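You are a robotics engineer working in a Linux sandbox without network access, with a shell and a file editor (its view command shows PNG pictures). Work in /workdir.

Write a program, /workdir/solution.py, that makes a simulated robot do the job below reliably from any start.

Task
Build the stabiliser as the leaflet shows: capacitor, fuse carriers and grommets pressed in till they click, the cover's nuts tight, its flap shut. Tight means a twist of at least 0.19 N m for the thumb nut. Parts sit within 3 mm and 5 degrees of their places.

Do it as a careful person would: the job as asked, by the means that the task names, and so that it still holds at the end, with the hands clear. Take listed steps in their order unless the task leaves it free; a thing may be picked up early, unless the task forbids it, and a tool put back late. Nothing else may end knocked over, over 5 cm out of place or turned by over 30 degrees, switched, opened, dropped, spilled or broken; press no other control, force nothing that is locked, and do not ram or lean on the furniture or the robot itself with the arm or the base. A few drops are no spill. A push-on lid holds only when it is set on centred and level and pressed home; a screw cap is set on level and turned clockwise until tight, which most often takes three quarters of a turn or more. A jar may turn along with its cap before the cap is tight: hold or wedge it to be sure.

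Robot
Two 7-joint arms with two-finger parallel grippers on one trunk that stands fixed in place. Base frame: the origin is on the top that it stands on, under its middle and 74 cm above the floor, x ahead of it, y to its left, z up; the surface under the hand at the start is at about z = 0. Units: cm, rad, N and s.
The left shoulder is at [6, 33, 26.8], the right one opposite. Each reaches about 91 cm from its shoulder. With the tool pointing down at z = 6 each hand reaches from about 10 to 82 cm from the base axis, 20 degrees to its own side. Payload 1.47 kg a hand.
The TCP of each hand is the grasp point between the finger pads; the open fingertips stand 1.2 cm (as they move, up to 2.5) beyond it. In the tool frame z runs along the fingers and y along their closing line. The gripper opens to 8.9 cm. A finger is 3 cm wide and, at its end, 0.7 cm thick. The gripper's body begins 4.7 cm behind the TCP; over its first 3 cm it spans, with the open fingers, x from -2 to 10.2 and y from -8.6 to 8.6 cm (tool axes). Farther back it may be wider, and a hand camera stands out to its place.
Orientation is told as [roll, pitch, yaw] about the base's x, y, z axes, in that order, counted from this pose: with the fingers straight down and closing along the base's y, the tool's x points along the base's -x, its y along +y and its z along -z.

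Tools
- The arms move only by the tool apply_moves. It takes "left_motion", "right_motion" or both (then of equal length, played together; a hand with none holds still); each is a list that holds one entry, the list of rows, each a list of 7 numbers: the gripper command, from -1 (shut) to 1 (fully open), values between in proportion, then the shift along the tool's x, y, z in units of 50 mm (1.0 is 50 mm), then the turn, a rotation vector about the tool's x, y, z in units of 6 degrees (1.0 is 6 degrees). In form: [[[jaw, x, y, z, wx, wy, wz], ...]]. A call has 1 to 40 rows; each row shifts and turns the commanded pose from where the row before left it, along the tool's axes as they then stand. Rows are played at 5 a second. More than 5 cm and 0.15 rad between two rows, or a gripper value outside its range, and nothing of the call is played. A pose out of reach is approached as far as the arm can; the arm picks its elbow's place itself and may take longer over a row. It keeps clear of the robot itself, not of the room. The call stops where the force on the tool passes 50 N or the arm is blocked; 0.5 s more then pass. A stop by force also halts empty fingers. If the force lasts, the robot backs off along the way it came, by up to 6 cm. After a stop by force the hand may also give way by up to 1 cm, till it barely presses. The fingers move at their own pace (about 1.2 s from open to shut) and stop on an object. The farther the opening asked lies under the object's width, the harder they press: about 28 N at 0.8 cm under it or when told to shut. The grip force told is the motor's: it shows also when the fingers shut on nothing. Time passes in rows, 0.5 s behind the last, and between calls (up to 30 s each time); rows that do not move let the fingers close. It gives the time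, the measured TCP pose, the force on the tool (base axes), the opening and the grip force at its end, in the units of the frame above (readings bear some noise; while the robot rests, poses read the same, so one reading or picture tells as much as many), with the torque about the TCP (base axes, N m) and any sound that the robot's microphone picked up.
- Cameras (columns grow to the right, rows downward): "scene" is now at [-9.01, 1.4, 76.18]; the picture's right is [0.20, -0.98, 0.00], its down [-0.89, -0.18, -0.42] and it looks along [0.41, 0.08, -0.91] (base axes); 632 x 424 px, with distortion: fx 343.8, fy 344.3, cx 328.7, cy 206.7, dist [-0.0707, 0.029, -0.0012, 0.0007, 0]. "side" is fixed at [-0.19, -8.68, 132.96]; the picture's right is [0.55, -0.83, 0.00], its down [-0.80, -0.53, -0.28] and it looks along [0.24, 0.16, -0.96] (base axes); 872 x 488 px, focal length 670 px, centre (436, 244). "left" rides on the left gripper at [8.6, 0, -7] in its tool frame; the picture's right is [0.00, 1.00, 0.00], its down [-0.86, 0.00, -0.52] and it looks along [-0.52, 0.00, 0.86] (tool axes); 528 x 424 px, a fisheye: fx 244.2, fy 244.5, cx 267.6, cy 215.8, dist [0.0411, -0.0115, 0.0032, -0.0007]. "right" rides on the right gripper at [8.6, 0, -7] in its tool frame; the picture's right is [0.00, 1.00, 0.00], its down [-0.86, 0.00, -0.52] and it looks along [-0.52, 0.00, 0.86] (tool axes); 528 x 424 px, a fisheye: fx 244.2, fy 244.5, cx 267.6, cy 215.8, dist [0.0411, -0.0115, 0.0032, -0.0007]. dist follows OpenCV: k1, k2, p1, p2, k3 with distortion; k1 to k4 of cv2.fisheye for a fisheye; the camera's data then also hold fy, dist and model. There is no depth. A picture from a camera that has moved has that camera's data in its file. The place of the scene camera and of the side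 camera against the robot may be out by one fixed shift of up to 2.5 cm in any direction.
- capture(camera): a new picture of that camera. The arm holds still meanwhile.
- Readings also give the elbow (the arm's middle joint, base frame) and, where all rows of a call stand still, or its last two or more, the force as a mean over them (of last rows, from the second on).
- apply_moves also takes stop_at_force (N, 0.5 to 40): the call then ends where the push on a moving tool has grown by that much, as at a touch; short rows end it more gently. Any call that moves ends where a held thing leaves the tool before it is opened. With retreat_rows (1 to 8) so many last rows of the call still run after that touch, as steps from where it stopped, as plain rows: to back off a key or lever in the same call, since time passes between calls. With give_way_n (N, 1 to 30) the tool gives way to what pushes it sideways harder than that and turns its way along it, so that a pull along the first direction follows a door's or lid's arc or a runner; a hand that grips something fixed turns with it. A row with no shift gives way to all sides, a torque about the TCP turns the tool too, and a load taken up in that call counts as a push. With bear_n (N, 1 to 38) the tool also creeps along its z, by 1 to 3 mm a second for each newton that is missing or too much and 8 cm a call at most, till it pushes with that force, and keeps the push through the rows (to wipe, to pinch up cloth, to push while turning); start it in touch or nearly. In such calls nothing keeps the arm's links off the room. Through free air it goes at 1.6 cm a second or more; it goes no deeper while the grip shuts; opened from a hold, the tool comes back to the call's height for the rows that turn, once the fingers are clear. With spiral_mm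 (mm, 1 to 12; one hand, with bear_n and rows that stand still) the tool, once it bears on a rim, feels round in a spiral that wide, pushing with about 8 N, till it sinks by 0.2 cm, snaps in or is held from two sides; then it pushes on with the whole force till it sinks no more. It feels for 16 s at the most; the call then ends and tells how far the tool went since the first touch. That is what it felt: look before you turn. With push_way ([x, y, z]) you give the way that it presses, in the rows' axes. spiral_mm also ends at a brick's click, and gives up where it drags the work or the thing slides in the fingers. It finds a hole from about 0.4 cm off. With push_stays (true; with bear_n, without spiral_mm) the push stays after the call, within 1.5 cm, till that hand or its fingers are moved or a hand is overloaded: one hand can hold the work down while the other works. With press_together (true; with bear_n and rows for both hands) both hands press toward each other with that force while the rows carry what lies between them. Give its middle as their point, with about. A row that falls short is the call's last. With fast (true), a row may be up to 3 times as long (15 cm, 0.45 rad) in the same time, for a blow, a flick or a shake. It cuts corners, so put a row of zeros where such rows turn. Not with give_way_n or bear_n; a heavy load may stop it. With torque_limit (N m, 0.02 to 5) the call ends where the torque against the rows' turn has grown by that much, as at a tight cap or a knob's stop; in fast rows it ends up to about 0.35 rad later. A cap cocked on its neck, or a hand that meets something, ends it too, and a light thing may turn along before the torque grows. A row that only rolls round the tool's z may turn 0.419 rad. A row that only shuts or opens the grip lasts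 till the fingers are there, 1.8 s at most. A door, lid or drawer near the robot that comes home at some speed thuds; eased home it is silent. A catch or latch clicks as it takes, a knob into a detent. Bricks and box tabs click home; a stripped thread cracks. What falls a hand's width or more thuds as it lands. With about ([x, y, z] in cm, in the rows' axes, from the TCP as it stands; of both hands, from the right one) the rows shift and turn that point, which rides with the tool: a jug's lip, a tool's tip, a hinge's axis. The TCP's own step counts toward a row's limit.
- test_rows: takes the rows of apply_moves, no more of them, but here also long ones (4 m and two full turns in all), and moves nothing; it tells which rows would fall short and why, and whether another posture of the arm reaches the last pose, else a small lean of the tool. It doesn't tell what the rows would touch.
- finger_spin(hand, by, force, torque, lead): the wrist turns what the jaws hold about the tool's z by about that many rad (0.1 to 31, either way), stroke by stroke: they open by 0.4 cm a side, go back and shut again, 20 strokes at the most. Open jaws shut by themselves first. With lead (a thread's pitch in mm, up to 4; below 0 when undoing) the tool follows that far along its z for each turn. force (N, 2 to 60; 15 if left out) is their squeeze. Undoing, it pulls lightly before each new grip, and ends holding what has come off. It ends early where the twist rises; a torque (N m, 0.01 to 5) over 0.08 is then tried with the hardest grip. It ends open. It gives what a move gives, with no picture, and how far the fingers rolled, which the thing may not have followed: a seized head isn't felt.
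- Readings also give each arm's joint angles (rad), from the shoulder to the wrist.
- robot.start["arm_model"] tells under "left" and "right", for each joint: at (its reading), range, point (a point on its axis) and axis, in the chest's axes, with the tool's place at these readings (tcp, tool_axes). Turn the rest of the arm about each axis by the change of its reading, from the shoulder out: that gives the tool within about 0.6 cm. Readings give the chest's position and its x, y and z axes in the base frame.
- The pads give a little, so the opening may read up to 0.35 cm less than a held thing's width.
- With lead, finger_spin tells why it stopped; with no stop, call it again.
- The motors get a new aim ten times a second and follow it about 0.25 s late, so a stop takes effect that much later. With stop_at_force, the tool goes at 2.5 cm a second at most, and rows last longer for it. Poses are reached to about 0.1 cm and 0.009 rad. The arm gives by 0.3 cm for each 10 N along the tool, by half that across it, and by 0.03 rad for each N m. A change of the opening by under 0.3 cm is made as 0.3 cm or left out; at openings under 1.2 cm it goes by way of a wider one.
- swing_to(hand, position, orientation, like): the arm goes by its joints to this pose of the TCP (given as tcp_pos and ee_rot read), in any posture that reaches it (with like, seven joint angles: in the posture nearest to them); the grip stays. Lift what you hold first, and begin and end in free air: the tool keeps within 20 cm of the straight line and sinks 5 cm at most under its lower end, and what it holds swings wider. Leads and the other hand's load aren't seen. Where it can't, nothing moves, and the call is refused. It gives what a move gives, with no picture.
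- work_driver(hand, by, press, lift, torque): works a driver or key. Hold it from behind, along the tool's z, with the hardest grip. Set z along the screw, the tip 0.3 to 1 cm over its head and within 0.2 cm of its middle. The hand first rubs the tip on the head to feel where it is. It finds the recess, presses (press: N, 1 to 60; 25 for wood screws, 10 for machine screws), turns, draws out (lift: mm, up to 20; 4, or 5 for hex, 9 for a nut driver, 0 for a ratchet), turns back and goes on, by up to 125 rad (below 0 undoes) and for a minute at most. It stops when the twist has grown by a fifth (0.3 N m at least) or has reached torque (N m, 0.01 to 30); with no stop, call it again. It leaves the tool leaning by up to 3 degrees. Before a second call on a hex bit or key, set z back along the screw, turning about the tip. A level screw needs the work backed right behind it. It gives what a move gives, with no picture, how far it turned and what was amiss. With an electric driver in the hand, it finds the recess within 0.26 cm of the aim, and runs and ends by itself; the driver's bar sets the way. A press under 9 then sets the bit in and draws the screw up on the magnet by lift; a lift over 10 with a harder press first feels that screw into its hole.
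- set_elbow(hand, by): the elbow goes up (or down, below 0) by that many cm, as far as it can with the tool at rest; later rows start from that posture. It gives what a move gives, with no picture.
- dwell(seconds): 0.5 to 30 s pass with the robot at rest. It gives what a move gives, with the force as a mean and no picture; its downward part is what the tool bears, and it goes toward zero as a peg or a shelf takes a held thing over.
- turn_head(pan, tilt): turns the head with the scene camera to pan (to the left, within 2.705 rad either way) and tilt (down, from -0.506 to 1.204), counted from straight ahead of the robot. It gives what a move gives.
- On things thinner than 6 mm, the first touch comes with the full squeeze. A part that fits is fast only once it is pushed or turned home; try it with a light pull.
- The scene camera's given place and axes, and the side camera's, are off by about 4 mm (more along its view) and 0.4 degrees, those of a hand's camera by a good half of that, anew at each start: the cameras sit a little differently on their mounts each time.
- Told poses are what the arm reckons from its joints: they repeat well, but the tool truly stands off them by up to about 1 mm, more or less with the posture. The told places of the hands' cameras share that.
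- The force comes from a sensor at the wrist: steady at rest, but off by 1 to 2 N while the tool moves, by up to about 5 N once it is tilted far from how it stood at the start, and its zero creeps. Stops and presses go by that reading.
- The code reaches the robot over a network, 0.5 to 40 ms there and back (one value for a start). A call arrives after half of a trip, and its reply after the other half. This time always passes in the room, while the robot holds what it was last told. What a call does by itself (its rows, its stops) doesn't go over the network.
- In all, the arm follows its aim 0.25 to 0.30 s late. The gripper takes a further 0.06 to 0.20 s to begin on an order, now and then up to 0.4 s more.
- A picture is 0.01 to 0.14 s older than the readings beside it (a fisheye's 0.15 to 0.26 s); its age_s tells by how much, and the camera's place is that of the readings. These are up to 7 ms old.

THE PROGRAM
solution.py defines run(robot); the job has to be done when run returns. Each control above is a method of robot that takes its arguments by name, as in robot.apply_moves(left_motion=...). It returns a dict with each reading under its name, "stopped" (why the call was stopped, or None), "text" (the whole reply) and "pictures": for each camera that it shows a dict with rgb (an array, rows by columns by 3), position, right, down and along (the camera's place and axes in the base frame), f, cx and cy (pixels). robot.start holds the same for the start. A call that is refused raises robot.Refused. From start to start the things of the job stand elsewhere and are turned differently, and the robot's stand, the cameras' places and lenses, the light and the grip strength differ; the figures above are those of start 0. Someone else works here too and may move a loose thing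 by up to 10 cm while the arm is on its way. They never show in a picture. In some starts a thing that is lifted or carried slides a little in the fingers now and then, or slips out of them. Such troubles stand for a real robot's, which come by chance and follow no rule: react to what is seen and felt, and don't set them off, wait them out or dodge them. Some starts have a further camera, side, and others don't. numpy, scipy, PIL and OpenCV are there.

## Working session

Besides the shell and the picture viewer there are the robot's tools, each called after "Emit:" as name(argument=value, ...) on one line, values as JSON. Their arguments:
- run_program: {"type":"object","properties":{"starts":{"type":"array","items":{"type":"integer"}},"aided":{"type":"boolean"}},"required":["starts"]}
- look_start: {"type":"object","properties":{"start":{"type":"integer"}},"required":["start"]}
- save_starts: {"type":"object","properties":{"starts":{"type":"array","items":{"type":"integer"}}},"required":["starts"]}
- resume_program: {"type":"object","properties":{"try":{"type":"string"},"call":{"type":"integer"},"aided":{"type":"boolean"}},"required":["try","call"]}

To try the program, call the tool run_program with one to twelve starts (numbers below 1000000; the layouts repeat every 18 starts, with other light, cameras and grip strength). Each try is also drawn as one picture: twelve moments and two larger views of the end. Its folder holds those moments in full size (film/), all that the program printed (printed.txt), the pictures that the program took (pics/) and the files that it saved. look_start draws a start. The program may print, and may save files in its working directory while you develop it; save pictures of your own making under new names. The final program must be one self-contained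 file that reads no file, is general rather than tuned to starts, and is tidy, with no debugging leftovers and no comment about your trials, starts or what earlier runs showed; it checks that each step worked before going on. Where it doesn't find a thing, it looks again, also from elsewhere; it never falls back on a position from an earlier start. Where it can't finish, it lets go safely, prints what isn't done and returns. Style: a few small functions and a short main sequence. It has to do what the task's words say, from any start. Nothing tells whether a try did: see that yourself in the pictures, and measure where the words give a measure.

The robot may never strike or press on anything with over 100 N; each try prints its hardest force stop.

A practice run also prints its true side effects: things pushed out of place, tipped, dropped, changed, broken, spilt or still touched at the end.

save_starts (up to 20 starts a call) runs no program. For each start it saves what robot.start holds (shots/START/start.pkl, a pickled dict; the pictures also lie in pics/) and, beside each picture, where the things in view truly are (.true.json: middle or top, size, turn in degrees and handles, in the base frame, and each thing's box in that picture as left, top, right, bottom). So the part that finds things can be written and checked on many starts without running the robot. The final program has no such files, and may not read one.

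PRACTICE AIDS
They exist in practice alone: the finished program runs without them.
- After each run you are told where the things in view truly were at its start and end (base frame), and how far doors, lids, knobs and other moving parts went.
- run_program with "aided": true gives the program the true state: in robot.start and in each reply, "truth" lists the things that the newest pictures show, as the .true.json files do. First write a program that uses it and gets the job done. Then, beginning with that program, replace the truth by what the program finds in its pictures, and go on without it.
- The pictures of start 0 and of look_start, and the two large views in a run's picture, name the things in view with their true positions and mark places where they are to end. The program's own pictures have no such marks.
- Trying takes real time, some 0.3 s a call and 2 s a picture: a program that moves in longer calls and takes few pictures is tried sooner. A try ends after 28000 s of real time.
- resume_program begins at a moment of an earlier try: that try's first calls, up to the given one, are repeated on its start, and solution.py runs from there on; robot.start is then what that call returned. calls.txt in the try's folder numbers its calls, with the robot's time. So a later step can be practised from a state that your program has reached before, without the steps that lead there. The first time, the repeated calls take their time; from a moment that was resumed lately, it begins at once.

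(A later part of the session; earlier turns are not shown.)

```bash
cd /workdir && wc -l src/*.py && cat src/h_handle.py
```

```text
  185 src/a_shapes.py
   92 src/b_parts.py
  109 src/c_pictures.py
  147 src/d_fitting.py
  113 src/e_room.py
  237 src/f_arm.py
  167 src/g_look.py
  217 src/h_handle.py
  190 src/i_job.py
 1457 total
# ---------------------------------------------------------------------------- picking and placing

RISE, PLAY = 7, 1.0
# How far a part may slide and turn in the fingers, in the tool's axes.
IN_HAND = np.array([0.4, 0.03, 0.4, 0.005, 0.03, 0.005])


def access(arm, tools, opening):
    """Costs and postures for coming straight down to these poses of the tool."""
    cost, joints = np.full(len(tools), np.inf), np.zeros((len(tools), 7))
    balls, gaps = gripper(opening).balls(), np.where((tools[:, 2, 2] < -0.45) & (abs(tools[:, 2, 1]) < 0.3), 3.0, -1)
    for z in (0, 1.5, 4):
        gaps[gaps > 0] = np.minimum(gaps[gaps > 0], arm.room.gap(place(shift(z=z) @ tools[gaps > 0], balls[:, :3]), balls[:, 3]))
    free = gaps > 0
    if free.any():
        joints[free], cost[free] = arm.postures(shift(z=RISE) @ tools[free], tools[free])
    return cost + 3 * np.maximum(0.6 - gaps, 0) + 2 * (1 + tools[:, 2, 2]), joints


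def holding_costs(arms, kind, poses):
    """The cost of holding a part at each of the poses, by arm and by way of holding it."""
    return np.array([[access(arm, chain(poses, kind.turns, grip), width + PLAY)[0].reshape(len(poses), -1).min(1)
                      for width, grip in kind.holds] for arm in arms])


def free_patches(room, kind):
    """Up to three places on the table with room for a part and the fingers."""
    patches = FLOOR[40:96:8, 112:212:8].reshape(-1, 3)
    busy = room.height > 0
    busy |= room.unit.kind.solid.distance(place(inv(room.unit.pose), FLOOR + [0, 0, 0.1])) < 1
    space = ndimage.distance_transform_edt(~busy)[40:96:8, 112:212:8].ravel() * CELL
    merit, chosen = np.minimum(space, kind.size + 8) - 0.05 * norm(patches - [30, 0, 0], axis=1), []
    for k in np.argsort(-merit):
        if not chosen or space[k] > kind.size + 1 and all(norm(patches[k] - other) > 10 for other in chosen):
            chosen.append(patches[k])
    return shift(*np.transpose(chosen[:3]))


def choose(arms, part, seat):
    """The ways to hold a part, cheapest first, each with where to set it down if it cannot go straight to its seat."""
    kind = part.kind
    picking = holding_costs(arms, kind, part.pose[None])
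    seating = holding_costs(arms, kind, seat[None]) + np.array([kind.fit_cost(grip) for _, grip in kind.holds])[:, None]
    total, targets = picking + seating, [None]
    if total.min() > 9:
        poses = chain(free_patches(arms[0].room, kind), around(8), kind.stands)
        staging = holding_costs(arms, kind, poses)
        onward = (staging + seating).min((0, 1))
        onward = np.minimum(onward, (staging + (staging + onward).min(2, keepdims=True)).min((0, 1)) + 2)
        if np.isinf(min(total.min(), onward.min())):
            raise Trouble(f"there is no room to put in the {kind.name}")
        total, targets = np.concatenate([total, picking + staging + onward + 2], 2), targets + list(poses)
    ranked = sorted(np.ndindex(total.shape[:2]), key=lambda index: total[index].min())
    return [(total[a, k].min(), arms[a], kind.holds[k], targets[total[a, k].argmin()]) for a, k in ranked[:4] if np.isfinite(total[a, k].min())]


def snatches(arms, part):
    """Ways to get any hold on a part in a tight spot, just to lay it on a free patch of table."""
    balls, ways = part.kind.solid.balls(), []
    points = place(part.pose, balls[:, :3]) - part.centre
    depth = (balls[:, 3] - points[:, 2]).max()
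    targets = chain(free_patches(arms[0].room, part.kind), around(8), shift(*([0, 0, depth] - part.centre)) @ part.pose)
    leans = np.array([0, -20, 20, -33, 33, -45, 45])
    slant = np.sin(np.radians(leans))
    tips = chain(shift(z=np.linspace(0.35 - depth, depth - 0.7, 3)), shift([0, -0.8, 0.8, -1.5, 1.5]),
                 shift(-0.8 * slant, 0, 1.5 * abs(slant)) @ turn("y", leans))
    for heading, arm in itertools.product(around(24), arms):
        width = 2 * (abs(points @ heading[:3, 1]) + balls[:, 3]).max()
        if width < OPEN - 2 * PLAY:
            tools = chain(shift(*part.centre) @ heading, tips, DOWN @ shift(z=-fingertip(width)))
            cost = access(arm, tools, width + PLAY)[0] + np.arange(len(tools)) / len(tools)
            ways.append((cost.min() + width, arm, (width, inv(part.pose) @ tools[cost.argmin()]), targets))
    return sorted(ways, key=lambda way: way[0])[:10]


def approach(part, ways, turns):
    """Brings a hand over a part in the best of the ways to hold it. Returns the arm, the width, the grip and the way's target."""
    plans = []
    for total, arm, (width, grip), target in ways:
        grips = turns @ grip
        cost, joints = access(arm, part.pose @ grips, width + PLAY)
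        plans += [(total + cost[k] - cost.min(), arm, shift(z=RISE) @ part.pose @ grips[k], joints[k], width, grips[k], target)
                  for k in np.argsort(cost)[:3] if np.isfinite(cost[k])]
    _, arm, _, _, *hold = first_of(plans)
    return arm, *hold


def pick(arms, part, views, seat):
    """Picks up a part. Returns the arm, and where to set the part down if it has to be gripped anew."""
    room, kind = arms[0].room, part.kind
    exact = kind is cover or not (room.in_case(part.centre) or room.setbacks == 4)
    try:
        arm, width, grip, target = approach(part, choose(arms, part, seat) if exact else [], kind.turns)
    except NoWay:
        exact = False
        arm, width, grip, target = approach(part, snatches(arms, part), around(1))
    view = arm.picture()
    view.expect(room.unit)
    if judge(kind, [view], part.centre)(part.pose[None])[0][0] < 0.15:
        raise Trouble(f"the {kind.name} has moved")
    pose = refine(kind, part.pose, [view] + views, LOOSE if part.raised else FLAT)[0] if exact else part.pose
    arm.line(shift(z=RISE - 2) @ pose @ grip, width + PLAY, pause=4)
    if not arm.line(pose @ grip, pace=0.6, stop_at_force=8) and (exact or arm.pose[2, 3] > (pose @ grip)[2, 3] + 1):
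        raise Trouble("the fingers met something")
    arm.grip(0)
    if abs(arm.width + 0.1 - width) > (0.35 if exact else width - 0.7):
        arm.grip(width + PLAY)
        raise Trouble(f"the fingers missed the {kind.name}")
    off = step_of(inv(arm.pose) @ pose @ grip) * [1, 0, 1, 0, 1, 0]
    arm.held, arm.source = Thing(kind, nudge(off) @ inv(grip)), pose
    for view in room.views:
        view.blank(kind.solid, pose, 0.4)
    arm.line(shift(z=RISE) @ arm.pose, pace=1.2)
    return arm, target


def carry(arm, poses, offset):
    """Carries the held part to the handiest of these poses, which it returns, and stays off it by a shift."""
    tools = poses @ inv(arm.held.pose)
    cost = access(arm, tools, arm.width + PLAY)[0]
    best = np.argsort(cost)[:6]
    goals = offset(tools[best]) @ tools[best]
    joints, more = arm.postures(goals, shift(z=RISE) @ tools[best], tools[best])
    return first_of(zip(cost[best] + 0.3 * more, [arm] * 6, goals, joints, poses[best]))[4]


def check_hold(arm):
    """Takes a picture and makes up for it if the held part has slid in the fingers. Returns that view, with the part blanked out."""
    view, held = arm.picture(), arm.held
    pose, share, _ = refine(held.kind, arm.pose @ held.pose, [view], IN_HAND, arm.pose, reaches=(9, 6, 3, 2))
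    seen = Thing(held.kind, inv(arm.pose) @ pose)
    if share > 0.5 and norm(seen.centre - held.centre) > 0.35:
        arm.held = seen
    view.blank(held.kind.solid, arm.pose @ arm.held.pose, 0.4)
    return view


def release(arm):
    arm.held = None
    arm.grip(arm.width + PLAY)
    arm.line(shift(z=RISE + 2) @ arm.pose, pace=1.5)


def set_down(arm, poses):
    """Sets the held part down in one of these poses. Returns where its centre then is."""
    kind = arm.held.kind
    pose = carry(arm, chain(poses, kind.turns), lambda tools: shift(z=RISE))
    arm.line(shift(z=1.5) @ pose @ inv(arm.held.pose), pace=0.6, stop_at_force=6)
    arm.line(shift(z=-2.2) @ arm.pose, pace=0.15, stop_at_force=3)
    release(arm)
    return Thing(kind, pose).centre


def fetch(arms, kind, seat):
    """Gets a part of this kind into one of the hands, held so that it can go into its seat. Returns that arm."""
    spot = None
    for _ in range(7):
        arm, target = pick(arms, *find(arms, kind, spot), arms[0].room.unit.pose @ seat)
        if target is None:
            return arm
        spot = set_down(arm, target)
    raise Trouble(f"no grip suits the {kind.name}")


def lookout(kind, tools):
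    """The shifts from over a seat to where the camera sees the case past the held part."""
    back = -tools[..., :3, 0] / norm(tools[..., :2, 0], axis=-1, keepdims=True) * (0.5 * kind.size + 1)
    return shift(back[..., 0], back[..., 1], RISE + 2)


def locate(unit, view):
    """Corrects the pose of the case from a picture."""
    pose, share, _ = refine(unit.kind, unit.pose, [view], FLAT, reaches=(9, 6, 3, 2, 2))
    if share < 0.45:
        raise Trouble("the case is not where it was")
    unit.pose = pose


def bear(arm, force, track, **options):
    """Presses straight down with a steady force while the tool follows a track of offsets."""
    rows = [[-1, *step.tolist(), 0, 0, 0] for step in np.diff(track, axis=0) @ arm.pose[:3, :3] / 5]
    arm.take(arm.robot.apply_moves(**{arm.side + "_motion": [rows]}, bear_n=force, push_way=(-arm.pose[2, :3]).tolist(), **options))


def feel(arm, goal):
    """Lowers the held part towards its goal and, if it rests on a rim, feels round. Tells whether it sank in.

    A grommet cannot circle once it straddles the wall, so it is rubbed first across the wall and then along it."""
    (rim, drop, force), axes = arm.held.kind.entry, arm.room.unit.pose[:3]
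    zigzag = np.interp(np.arange(37), [0, 9, 27, 36], [0, 1, -1, 0])
    arm.line(shift(z=rim + 0.6) @ goal, pace=0.4, pause=3, stop_at_force=6)
    arm.line(shift(z=rim - drop - 0.5) @ goal, pace=0.1, stop_at_force=force)
    for _ in range(3 if arm.held.kind is grommet else 1):
        short = arm.pose[2, 3] - goal[2, 3]
        if short < rim - drop:
            break
        if arm.held.kind is grommet:
            bear(arm, 5, np.outer(zigzag, 0.2 * axes[:, 1] if short > rim - 0.2 else 0.35 * axes[:, 0]))
        else:
            bear(arm, 9, np.zeros((6, 3)), spiral_mm=4)
    return arm.pose[2, 3] - goal[2, 3] < rim - drop


def offer(arm, seat):
    """Starts the held part into its seat. Returns the height that the tool has when the part is home."""
    unit, kind = arm.room.unit, arm.held.kind
    seat = inv(unit.pose) @ carry(arm, unit.pose @ seat @ kind.turns, lambda tools: lookout(kind, tools))
    post = arm.pose
    for _ in range(3):
        locate(unit, check_hold(arm))
        goal = unit.pose @ seat @ inv(arm.held.pose)
        arm.line(shift(z=RISE + 2) @ goal)
        if feel(arm, goal):
            return goal[2, 3]
        arm.line(shift(z=goal[2, 3] + RISE + 2 - arm.pose[2, 3]) @ arm.pose, pace=0.6)
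        arm.line(post)
    raise Trouble(f"the {kind.name} does not go in")
```

```bash
cd /workdir && cat src/i_job.py
```

```text
# ---------------------------------------------------------------------------- the job

def awkwardness(arms, poses):
    """How hard it is, with the case in these poses, to lean over its end with a fuse carrier and to stand upright on its other seats."""
    jobs = [*(shift(x, 0, 2.3) @ turn("z", 180) @ carrier.holds[5][1][None] for x in FUSES),
            *(shift(x, -4.9, 6.3) @ around(2) @ DOWN for x in NOTCHES), *(shift(x, 0, 9.7) @ around(4) @ DOWN for x in STUDS)]
    return np.max([np.min([access(arm, chain(poses, tools), 4.5)[0].reshape(len(poses), -1).min(1) for arm in arms], 0) for tools in jobs], 0)


def handier_places(arms, pose):
    """Ways along which the case can slide to a handier place, each with its cost. None if it stands well enough."""
    if awkwardness(arms, pose[None])[0] < 4:
        return []
    steps = np.array([(x, y, 0, 0, 0, angle) for x in range(-8, 25, 4) for y in range(-16, 17, 4) for angle in np.arange(-1.6, 1.7, 0.4)])
    ways = about(pose, [0, 0, 0], steps[:, None] * np.linspace(0, 1, 9)[:, None])
    balls = Solid(box("any", span(0, 11), span(0, 5.3), (0.5, 2.5))).balls()
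    gaps = arms[0].room.gap(place(ways, balls[:, :3]), balls[:, 3])
    effort = 0.08 * norm(steps * [1, 1, 0, 0, 0, 10], axis=1) + np.where((gaps >= min(0.45, gaps[0, 0])).all(1), 0, np.inf)
    nearest = [k for k in np.argsort(effort)[:250] if np.isfinite(effort[k])]
    costs = effort[nearest] + awkwardness(arms, ways[nearest, -1])
    return [(costs[k], ways[nearest[k]]) for k in np.argsort(costs)[:6] if np.isfinite(costs[k])]


def place_case(arms):
    """Slides the case by its wall to a handier place, if the arms cannot do all the work where it stands."""
    room, unit, plans = arms[0].room, arms[0].room.unit, []
    room.unit = None
    ways, room.unit = handier_places(arms, unit.pose), unit
    holds = np.array([grip for _, grip in case.holds])
    for arm, (cost, way) in itertools.product(arms, ways):
        joints, more = arm.postures(shift(z=RISE) @ way[0] @ holds, *(way[::2, None] @ holds))
        more += access(arm, way[0] @ holds, 1.6)[0]
        plans += [(cost + more[k], arm, shift(z=RISE) @ way[0] @ grip, joints[k], way @ grip) for k, grip in enumerate(holds)]
    if plans:
        _, arm, _, _, tools = first_of(plans)
        arm.grip(1.6)
        if not arm.line(tools[0], pace=0.6, stop_at_force=8):
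            raise Trouble("the fingers met something")
        arm.grip(0)
        for tool in tools[1:]:
            if not arm.line(shift(z=0.2) @ tool, pace=0.5, pause=0, stop_at_force=25):
                break
        release(arm)
        survey(arms)


def press_down(arm, height, force):
    """Presses straight down towards a height, each time harder, until something snaps or the force is reached."""
    for limit in np.linspace(12, force, 6):
        if "snap" not in arm.room.heard:
            arm.line(shift(z=height - 0.5 - 0.04 * limit - arm.pose[2, 3]) @ arm.pose, pace=0.1, pause=3, stop_at_force=limit)


def push_home(arms, top):
    """Presses on a part with the fingertips, which leave room for a wall between them."""
    unit, tools, plans = arms[0].room.unit, top @ shift(z=fingertip(0.7)) @ around(2) @ DOWN, []
    for arm in arms:
        joints, cost = arm.postures(shift(z=RISE + 2) @ unit.pose @ tools, unit.pose @ tools)
        plans += zip(cost, [arm] * 2, shift(z=RISE + 2) @ unit.pose @ tools, joints, tools)
    _, arm, _, _, tool = first_of(plans)
    arm.grip(0.7)
    locate(unit, arm.picture())
    arm.line(shift(z=2.5) @ unit.pose @ tool, pace=0.5, stop_at_force=6)
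    press_down(arm, tool[2, 3], 36)
    arm.line(shift(z=RISE + 2) @ arm.pose)


def press_in(arms, kind, seat):
    """Presses a part in until it snaps: in the grip first, and from above if the grip is too weak for it."""
    arm = fetch(arms, kind, seat)
    arm.room.heard = ""
    press_down(arm, offer(arm, seat), 27)
    release(arm)
    for _ in range(2):
        if "snap" not in arm.room.heard:
            push_home(arms, seat @ shift(z=kind.solid.corners[-1, 2]))
    if "snap" not in arm.room.heard:
        raise Trouble(f"the {kind.name} does not snap in")


def put_on(arms, kind, seat):
    arm = fetch(arms, kind, seat)
    offer(arm, seat)
    arm.line(shift(z=-0.6) @ arm.pose, pace=0.1, stop_at_force=4)
    release(arm)


def screw_on(arms, kind, seat):
    """Sets a nut on its stud and spins it down until the wrist feels more twist than the job asks for."""
    arm = fetch(arms, kind, seat)
    height = offer(arm, seat)
    arm.line(shift(z=-0.8) @ arm.pose, pace=0.07, stop_at_force=3)
    if arm.pose[2, 3] < height + 0.25:
        raise Trouble("the nut slides over the thread")
    arm.held = None
    for torque in (0.24, 0.24, 0.24, 0.22, 0.21):
        arm.take(arm.robot.finger_spin(hand=arm.side, by=31, force=15, torque=torque, lead=1))
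        if arm.width < 2.4:
            raise Trouble("the nut fell off")
        if "rose to the torque" in (arm.reply["stopped"] or "") and arm.pose[2, 3] < height + 0.35:
            return release(arm)
    release(arm)
    raise Stuck("the nut does not come tight")


def shut_flap(arms):
    """Tips the flap over with the closed fingers and presses it down until it clicks."""
    unit, plans = arms[0].room.unit, []
    arc = [(4.77 - 4.8 * np.cos(angle), 9.35 + 4.8 * np.sin(angle)) for angle in np.radians([75, 55, 35, 15, 0])]
    track = shift(-6.3, *np.transpose([(10, 19), (10, 14), *arc, (0, 8.8)]))
    for arm, roll in itertools.product(arms, (90, -90)):
        path = unit.pose @ track @ turn("z", roll) @ DOWN
        joints, cost = arm.postures(*path[[0, 1, -1], None])
        plans.append((cost[0], arm, path[0], joints[0], path))
    _, arm, _, _, path = first_of(plans)
    arm.grip(0)
    arm.room.heard = ""
    for pose in path[1:]:
        if not arm.line(pose, pace=0.4, pause=0, stop_at_force=10):
            break
    arm.line(shift(z=RISE + 2) @ arm.pose)
    if "click" not in arm.room.heard:
        raise Trouble("the flap did not click")


PARTS = {"capacitor": (press_in, capacitor, shift(6.8, 1.4, 0.8)),
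         **{f"fuse carrier {k + 1}": (press_in, carrier, shift(x, 0, 2.3)) for k, x in enumerate(FUSES)},
         **{f"grommet {k + 1}": (press_in, grommet, shift(x, -4.9, 3.3)) for k, x in enumerate(NOTCHES)},
         "cover": (put_on, cover, shift(z=5.95)),
         **{f"thumb nut {k + 1}": (screw_on, nut, shift(x, 0, 6.9)) for k, x in enumerate(STUDS)}}


def put_away(arm):
    """Puts the held part back where it came from, or else down on whatever is below."""
    try:
        set_down(arm, arm.source)
    except NoWay:
        arm.line(shift(z=-arm.pose[2, 3]) @ arm.pose, pace=0.4, stop_at_force=4)
        release(arm)


def stand_back(arms):
    """Lifts the hands clear, and sets down whatever they hold."""
    for arm in arms:
        if arm.pose[2, 3] < 16:
            arm.line(shift(z=16 - arm.pose[2, 3]) @ arm.pose, pace=1.2)
        if arm.held:
            put_away(arm)


def get_ready(arms):
    """Maps the table, checks the cameras and, while it is still open, puts the case where all its seats can be reached."""
    room = arms[0].room
    stand_back(arms)
    survey(arms)
    for arm in arms:
        if not arm.calibrated:
            calibrate(arm)
    if room.setbacks % 2 == 0 and all(kind is not cover for kind, _ in room.seated):
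        place_case(arms)


def attempt(arms, step, *arguments):
    """Does a step. After any trouble it maps the table anew and starts the step over."""
    room = arms[0].room
    for room.setbacks in range(8):
        try:
            if room.setbacks or not room.views:
                get_ready(arms)
            return step(arms, *arguments)
        except Trouble as trouble:
            reason = str(trouble)
    raise Stuck(reason)


def run(robot):
    arms, undone = wake(robot), [*PARTS, "flap"]
    room = arms[0].room
    try:
        for name, (step, kind, seat) in PARTS.items():
            attempt(arms, step, kind, seat)
            room.join(kind, seat)
            undone.remove(name)
        attempt(arms, shut_flap)
    except Stuck as reason:
        print(f"Stopped: {reason}. Not done: {', '.join(undone)}.")
    with contextlib.suppress(Trouble):
        stand_back(arms)
        for arm in arms:
            arm.park()
```

```bash
cd /workdir && cat src/e_room.py src/f_arm.py
```

```text
# ---------------------------------------------------------------------------- the room

CELL = 0.5
FLOOR = np.stack(np.meshgrid(np.arange(-3, 72, CELL), np.arange(-80, 80, CELL), [0.0], indexing="ij"), -1)[:, :, 0]
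LEVELS = np.array([0.3, 1, 1.7, 2.5, 3.5, 4.7, 6, 7.5, 9, 12, 15, 18, 21, 24, 28])
MAST = Solid(disc("black", 0, 0, 6, (0, 2)), box("black", (-4, 5), span(0, 4), (0, 12)),
             box("black", (-6, 3), span(0, 3), (0, 70)), box("black", (-16, 0), span(0, 9), (66, 90)))


def crease(views, along, across, axis):
    """The first place across at which a dark line runs over the green: the foot of a wall, or None."""
    grid = np.zeros((len(across), len(along), 3))
    grid[..., axis], grid[..., 1 - axis] = across[:, None], along
    dips = []
    for view in views:
        pixels = view.project(grid)
        light = np.where(view.read((view.colour[..., 1] > -0.12) & view.clear, pixels), view.read(view.colour[..., 0], pixels), np.nan)
        dips.append(np.roll(light, 5, 0) + np.roll(light, -5, 0) - 2 * light)
    dips = np.ma.masked_invalid(np.hstack(dips)[5:-5])
    depth = np.where(dips.count(1) > 20, np.ma.median(dips, 1).filled(0), 0)
    first = np.argmax(depth > 0.3)
    return across[5 + first + depth[first:first + 8].argmax()] if depth[first] > 0.3 else None


class Room:
    """What the arms have to keep clear of: walls, known things, and a height map of all the rest."""

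    def __init__(self):
        self.right, self.back = -99.0, 99.0
        self.fixtures, self.unit, self.seated, self.heard = [MAST], None, [], ""
        self.setbacks, self.random = 0, np.random.default_rng(0)
        self.redraw([])

    def whim(self):
        """A random cost that grows with the setbacks, so that a choice that failed is not simply repeated."""
        return self.random.random() * min(self.setbacks, 3) / 3

    def redraw(self, views):
        """Starts the height map afresh from these views."""
        self.views = views
        self.free = np.zeros(FLOOR.shape[:2] + LEVELS.shape, bool)
        self.carve(*views)

    def join(self, kind, seat):
        """Counts a seated part as part of the case. The cover leaves a new view of the table behind."""
        self.unit.kind = self.unit.kind.joined(kind, seat)
        self.seated.append((kind, seat))
        if kind is cover:
            self.views = []

    def find_walls(self, views, doubt):
        right = crease(views, np.arange(-2, 65, 0.5), np.arange(-40, -100, -0.4), 1)
        back = crease(views, np.arange(-70, -25, 0.5), np.arange(55, 100, 0.4), 0)
        self.right = self.right if right is None else right + doubt
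        self.back = self.back if back is None else back - doubt

    def carve(self, *views):
        """Frees the space through which the views see bare table."""
        for view in views:
            bare = ndimage.binary_erosion(view.green)
            for k, z in enumerate(LEVELS):
                self.free[..., k] |= view.read(bare, view.project(FLOOR + [0, 0, z]))
        self.index()

    def clear(self, solid, pose, margin):
        """Takes a thing of known shape out of the height map."""
        near = norm(FLOOR - place(pose, [solid.centre]) * [1, 1, 0], axis=-1) < norm(solid.corners[0] - solid.centre) + 3
        top, distance = min(place(pose, solid.corners)[:, 2].max(), 13), np.full(near.shape, np.inf)
        columns = FLOOR[near][:, None] + np.outer(np.arange(0.5, top, 0.5), [0, 0, 1])
        distance[near] = solid.distance(place(inv(pose), columns)).min(1)
        self.free[distance < margin] = True
        self.free[(distance < 4) & (self.height <= 2.5 * top)] |= LEVELS >= max(top - 1.5, 6)
        self.index()

    def index(self):
        self.height = np.where(self.free.any(2), LEVELS[self.free.argmax(2)], LEVELS[-1]) * ~self.free[..., 0]
        lower = ndimage.minimum_filter(self.height, 3)
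        skin = [FLOOR[(self.height >= z) & (lower < z) | (self.height == z)] + [0, 0, z] for z in LEVELS]
        self.tree = cKDTree(np.vstack(skin + [[[0, 0, -9]]]))

    def wall_distance(self, centres):
        return np.minimum(centres[..., 1] - self.right, self.back - centres[..., 0])

    def give_way(self, centres, radii):
        """Takes the side wall to be nearer than thought if an arm was stopped close to it."""
        reach = (centres[:, 1] - radii).min()
        if reach < self.right + 5:
            self.right = max(self.right, reach) + 1.5

    def gap(self, centres, radii):
        """The least clearance of each set of balls, up to 3 cm."""
        near = np.minimum(np.minimum(centres[..., 2], self.wall_distance(centres)), radii + 3)
        low = centres[..., 2] - radii < LEVELS[-1] + 3
        near[low] = np.minimum(near[low], self.tree.query(centres[low], distance_upper_bound=radii.max() + 3)[0])
        for solid, pose in [(solid, np.eye(4)) for solid in self.fixtures] + ([(self.unit.kind.solid, self.unit.pose)] if self.unit else []):
            local = place(inv(pose), centres)
            close = norm(np.maximum(abs(local - solid.centre) - solid.corners[-1] + solid.centre, 0), axis=-1) < near
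            if close.any():
                near[close] = np.minimum(near[close], solid.distance(local[close]))
        return (near - radii).min(-1)

    def hides(self, point, eyes):
        """Whether something stands between a point and each of the eyes."""
        ways = (eyes - point) / norm(eyes - point, axis=1, keepdims=True)
        points = point + ways[:, None] * np.arange(1, 18, 0.5)[:, None]
        hidden = self.gap(points[:, 10:], np.array([0.5])) < 0
        if self.unit and not self.in_case(point):
            hidden |= self.unit.kind.solid.distance(place(inv(self.unit.pose), points[:, 4:])).min(1) < 1
        return hidden

    def in_case(self, point):
        """Whether a point is within the outline of the case."""
        return (abs(place(inv(self.unit.pose), [point])[0, :2]) < [10.9, 5.3]).all()
# ---------------------------------------------------------------------------- the arms

OPEN = 8.9
# The right arm stretched upright, from its shoulder: link, the two ends of a rod, and its radius with a margin.
LINKS = [(0, (0, 0, -10), (0, 0, -2), 7), (2, (0, 7, 0), (0, 7, 11.5), 6.8), (2, (0, 0, 2), (0, 0, 23), 5.8),
         (3, (2, 1, 26), (5.2, 2, 29.3), 6), (4, (5.2, -7, 29.3), (-2.5, -7, 37.5), 7),
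         (4, (-2.5, 0, 37.5), (-2.5, 0, 49), 5.7), (5, (-2.5, -4, 54), (-2.5, -5.5, 63.5), 6),
         (6, (-2.5, 2, 63.5), (-10.1, 0, 61), 5.5), (6, (-10.1, 0, 64), (-10.1, 0, 71), 5.5)]
SEEDS = [(swivel, lean) for swivel in (0, -0.6, 0.6, -1.2, 1.2) for lean in (-0.5, 0.5)]


class Arm:
    """One arm: its kinematics, its clearances and its motions."""

    def __init__(self, robot, side, room):
        self.robot, self.side, self.room, self.other = robot, side, room, None
        model, chest = robot.start["arm_model"][side], np.array(robot.start["chest position"])
        self.zero, self.limits = np.array(model["at"]), np.array(model["range"])
        self.points = np.array(model["point"]) + chest
        self.axes = np.array(model["axis"]) / norm(model["axis"], axis=1, keepdims=True)
        self.twists = np.zeros((7, 4, 4))
        self.twists[:, :3, :3] = np.cross(np.eye(3), self.axes[:, None])
        self.twists[:, :3, 3] = np.cross(self.points, self.axes)
        self.tool = shift(*(model["tcp"] + chest))
        self.tool[:3, :3] = Rotation.from_matrix(np.transpose(model["tool_axes"])).as_matrix()
        self.sense = np.sign(self.axes[0, 2])
        rods = [(link, point * [1, self.sense, 1] + self.points[0], radius) for link, a, b, radius in LINKS
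                for point in np.linspace(a, b, int(norm(np.subtract(a, b)) / 5) + 2)]
        self.link, centres, self.radii = map(np.array, zip(*rods))
        self.centres = place(inv(self.frames(np.zeros(7))[self.link]), centres[:, None])
        self.held, self.source = None, None
        self.take(robot.start)
        self.opening, self.home = self.width, self.joints
        room.fixtures.append(Solid(disc("white", *self.points[0, :2], 6.5, (0, 1.5)), disc("white", *self.points[0, :2], 5.2, (0, 20))))
        self.eye, self.mount, self.calibrated = inv(self.pose) @ View(robot.start["pictures"][side]).told, np.eye(4), False

    def take(self, reply):
        self.reply = reply
        self.room.heard += " ".join(line for line in reply["text"].splitlines() if "heard" in line)
        self.pose = shift(*reply[self.side + "_tcp_pos"]) @ DOWN
        self.pose[:3, :3] = Rotation.from_euler("xyz", reply[self.side + "_ee_rot"]).as_matrix() @ DOWN[:3, :3]
        self.joints = np.array(reply[self.side + "_joint angles"])
        self.width, self.force = reply[self.side + "_gripper_width"], np.array(reply[self.side + "_force"])
        if self.held and (self.width < 0.6 or "left the tool" in reply["text"]):
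            self.held = None
            raise Trouble("the part slipped out of the fingers")

    def frames(self, joints):
        """How each link is displaced at these joint angles."""
        frames = [np.broadcast_to(np.eye(4), joints.shape[:-1] + (4, 4))]
        for twist, angle in zip(self.twists, np.moveaxis(joints - self.zero, -1, 0)[..., None, None]):
            frames.append(frames[-1] @ (np.eye(4) + np.sin(angle) * twist + (1 - np.cos(angle)) * (twist @ twist)))
        return np.stack(frames, -3)

    def solve(self, goals, joints, rounds=25):
        """The joint angles nearest to the given ones that reach the goals, and whether they do."""
        for _ in range(rounds):
            frames = self.frames(joints)
            tool = frames[:, 7] @ self.tool
            axes = (frames[:, :7, :3, :3] @ self.axes[..., None])[..., 0]
            levers = origin(tool)[:, None] - place(frames[:, :7], self.points[:, None])[:, :, 0]
            jacobian = np.concatenate([np.cross(axes, levers) / 30, axes], -1)
            spin = step_of(goals @ inv(tool))[:, 3:]
            error = np.hstack([(origin(goals) - origin(tool)) / 30, spin])
            step = (jacobian @ np.linalg.solve(np.swapaxes(jacobian, 1, 2) @ jacobian + 1e-3 * np.eye(6), error[..., None]))[..., 0]
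            joints = joints + step / np.maximum(1, 2.5 * abs(step).max(1, keepdims=True))
        return joints, norm(error, axis=1) < 0.004

    def slack(self, joints):
        return np.minimum(joints - self.limits[:, 0], self.limits[:, 1] - joints).min(-1)

    def body(self, joints):
        return place(self.frames(joints)[..., self.link, :, :], self.centres)[..., 0, :]

    def hand(self):
        """Balls that fill the gripper and what it holds, in the tool's frame."""
        balls = gripper(max(self.width, 0)).balls()
        if self.held:
            load = self.held.kind.rough.balls(0.5)
            balls = np.vstack([balls, np.c_[place(self.held.pose, load[:, :3]), load[:, 3]]])
        return balls

    def gap(self, joints, hand=None):
        """The clearance of the arm in these postures: as things stand if the hand is given, else with the other arm at home."""
        balls = gripper(4.0).balls(1.5) if hand is None else hand
        body, tips = self.body(joints), place(self.frames(joints)[:, 7] @ self.tool, balls[:, :3])
        centres, radii = np.concatenate([body, tips], 1), np.r_[self.radii, balls[:, 3]]
        outer, inner = np.r_[self.link >= 6, np.ones(len(balls), bool)], self.link <= 2
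        other, palm = self.other, gripper(OPEN).balls(3)
        posture = other.home if hand is None else other.joints
        theirs = np.vstack([other.body(posture), place(other.frames(posture)[7] @ other.tool, palm[:, :3])])
        gaps = [self.room.gap(body[:, ~inner], self.radii[~inner]), (self.room.wall_distance(body) - self.radii).min(1),
                between(centres, radii, theirs[None], np.r_[other.radii, palm[:, 3]] + 1),
                between(centres[:, outer], radii[outer], body[:, inner], self.radii[inner])]
        return np.min(gaps + ([] if hand is None else [self.room.gap(tips, balls[:, 3])]), 0)

    def rate(self, joints, reached):
        """How awkward these postures are; infinite where they will not do."""
        cost = np.full(len(joints), np.inf)
        good = reached & (self.slack(joints) > 0.12)
        if good.any():
            gap, joints = self.gap(joints[good]), joints[good]
            cost[good] = (np.where(gap > 0, 0.4 * (3 - gap), np.inf) + 0.4 * abs(joints[:, 2]) + 0.15 * abs(joints[:, 4])
                          + 3 * np.maximum(0.5 - self.slack(joints), 0) + 3 * np.maximum(0.5 - joints[:, [3, 5]].min(1), 0)
                          + np.maximum(-0.9 - joints[:, 1], 0) + 5 * np.maximum(abs(joints[:, 0] + joints[:, 2]) - 1.6, 0))
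        return cost

    def postures(self, *stages):
        """For each series of poses the best posture to begin it in, and its cost."""
        wrist = place(stages[0], [[0, 0, -25]])[:, 0] - self.points[0]
        bearing = np.arctan2(wrist[:, 1], wrist[:, 0])
        roll = bearing - np.arctan2(stages[0][:, 1, 1], stages[0][:, 0, 1]) - np.pi / 2
        seeds = np.zeros((len(SEEDS), len(wrist), 7)) + [0, 0, 0, 1.8, 0, 1.4, 0]
        for seed, (swivel, lean) in zip(seeds, SEEDS):
            seed[:, 0], seed[:, 1], seed[:, 2], seed[:, 6] = self.sense * bearing + swivel, lean, -swivel, self.sense * roll
        first, reached = self.solve(np.tile(stages[0], (len(SEEDS), 1, 1)), seeds.reshape(-1, 7))
        joints = first = (first + np.pi) % (2 * np.pi) - np.pi
        cost = self.rate(first, reached)
        for stage in stages[1:]:
            joints, reached = self.solve(np.tile(stage, (len(SEEDS), 1, 1)), joints, 8)
            cost = np.maximum(cost, self.rate(joints, reached & np.isfinite(cost)))
        cost = (cost + 0.1 * norm(first - self.joints, axis=1)).reshape(len(SEEDS), -1)
        return first.reshape(seeds.shape)[cost.argmin(0), np.arange(len(wrist))], cost.min(0)

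    def passable(self, start, end):
        """Whether the arm can swing straight between two postures."""
        share = np.linspace(0, 1, int(abs(end - start).max() / 0.06) + 3)[:, None]
        path = start + share * (end - start)
        gaps, track = self.gap(path, self.hand()), origin(self.frames(path)[:, 7] @ self.tool)
        straight = track[0] + share * (track[-1] - track[0])
        return (gaps.min() > min(1.2, gaps[0] - 0.15, max(gaps[-1], 0) - 0.15)
                and norm(track - straight, axis=1).max() < 17 and track[:, 2].min() > straight[:, 2].min() - 4)

    def web(self, end):
        """Free postures around the way to a given one, the two ends first, and the cost of swinging between any two."""
        ends, random = np.array([self.joints, end]), self.room.random
        tools = self.frames(ends)[:, 7] @ self.tool
        anchors = np.vstack([self.solve(away @ tools, ends)[0] for away in shift([0, 0, 0, 0, 8, 16], 0, [0, 4, 10, 18, 3, 8])] + [self.home])
        (first, second), (share, scale) = random.choice(anchors, (2, 600)), random.random((2, 600, 1))
        scatter = scale * random.normal(size=(600, 7)) * [0.5, 0.4, 0.5, 0.4, 0.3, 0.4, 0.3]
        nodes = np.vstack([anchors, first + share * (second - first) + scatter])
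        gaps, costs = self.gap(nodes, self.hand()), self.rate(nodes, True)
        gaps[:2], costs[:2] = 3, 0
        usable = np.flatnonzero((gaps > 0.3) & (costs < 2.8))[:300]
        nodes, tolls = nodes[usable], 0.1 + np.maximum(1.5 - gaps[usable], 0) + 0.05 * costs[usable]
        return nodes, (nodes[:, None] - nodes) ** 2 @ [1, 1, 0.6, 0.6, 0.2, 0.3, 0.05] + tolls[:, None] + tolls

    def routes(self, end):
        """Series of postures that lead to the given one through free air."""
        if self.passable(self.joints, end):
            yield [end]
        for _ in range(2):
            yield from self.detours(*self.web(end), end)

    def detours(self, nodes, costs, end):
        costs[0, 1] = costs[1, 0] = 0
        passable = functools.cache(lambda a, b: self.passable(nodes[a], nodes[b]))
        for _ in range(150):
            onward, way = dijkstra(costs, indices=1, return_predecessors=True)[1], [0]
            while onward[way[-1]] >= 0:
                way.append(onward[way[-1]])
            blocked = [stage for stage in zip(way, way[1:]) if not passable(*stage)]
            if way[-1] == 1 and not blocked:
                stops, blocked = way[:2], [way[:2]]
                for node in way[2:]:
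                    stops = stops[:-1 if costs[stops[-2], node] and passable(stops[-2], node) else None] + [node]
                yield [*nodes[stops[1:-1]], end]
            for a, b in blocked:
                costs[a, b] = costs[b, a] = 0

    def swing(self, joints, pose=None):
        """Swings straight to a posture. Tells whether the robot agreed to."""
        pose = self.frames(joints)[7] @ self.tool if pose is None else pose
        angles = Rotation.from_matrix((pose @ DOWN)[:3, :3]).as_euler("xyz")
        try:
            self.take(self.robot.swing_to(hand=self.side, position=origin(pose).tolist(),
                                          orientation=angles.tolist(), like=joints.tolist()))
        except self.robot.Refused:
            return False
        return True

    @property
    def parked(self):
        return abs(self.joints - self.home).max() < 0.25

    def park(self):
        if not self.parked:
            with contextlib.suppress(NoWay):
                self.travel(None, self.home)

    def travel(self, goal, joints):
        """Swings to a pose, in the given posture. Where the arm meets something it goes back a stage."""
        if joints is not self.home:
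            self.other.park()
        routes = self.routes(joints)
        for _ in range(8):
            for via in next(routes, []):
                before = self.joints
                if not self.swing(via, goal if via is joints else None):
                    break
                if self.reply["stopped"]:
                    self.room.give_way(self.body(self.joints), self.radii)
                    self.swing(before)
                    raise NoWay("the arm met something")
                routes = self.routes(joints)
                if norm(self.body(self.joints) - self.body(via), axis=1).max() > 4:
                    break
                if via is joints:
                    return
        raise NoWay("the arm finds no free way")

    def line(self, goal, opening=None, pace=2.5, pause=1, **options):
        """Moves the tool straight to a pose, by pace cm a row. Tells whether it got there unhindered."""
        self.opening = self.opening if opening is None else opening
        step = step_of(inv(self.pose) @ goal)
        count = int(min(max(norm(step[:3]) / pace, 25 * norm(step[3:]) / pace), 36)) + 1
        shifts = Rotation.from_rotvec(np.arange(count)[:, None] / count * step[3:]).inv().apply(step[:3] / count)
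        jaw = float(np.clip(2 * self.opening / OPEN - 1, -1, 1))
        rows = [[jaw, *(row / 5).tolist(), *(np.degrees(step[3:]) / count / 6).tolist()] for row in shifts]
        self.take(self.robot.apply_moves(**{self.side + "_motion": [rows + [[jaw] + [0] * 6] * pause]}, **options))
        return not self.reply["stopped"] and "out of reach" not in self.reply["text"]

    def grip(self, opening):
        self.opening = opening
        row = [float(np.clip(2 * opening / OPEN - 1, -1, 1))] + [0] * 6
        self.take(self.robot.apply_moves(**{self.side + "_motion": [[row] * 3]}))

    def picture(self):
        """Lets the arm come to rest, as a picture is a little older than its readings, and takes one."""
        self.take(self.robot.dwell(seconds=0.5))
        return View(self.robot.capture(camera=self.side)["pictures"][self.side], self.pose, self.width, self.mount)


def between(centres, radii, others, other_radii):
    """The least gap between two sets of balls."""
    squares = (centres ** 2).sum(-1)[..., None] + (others ** 2).sum(-1)[:, None] - 2 * centres @ np.swapaxes(others, 1, 2)
    return (np.sqrt(abs(squares)) - radii[:, None] - other_radii).min((1, 2))
```

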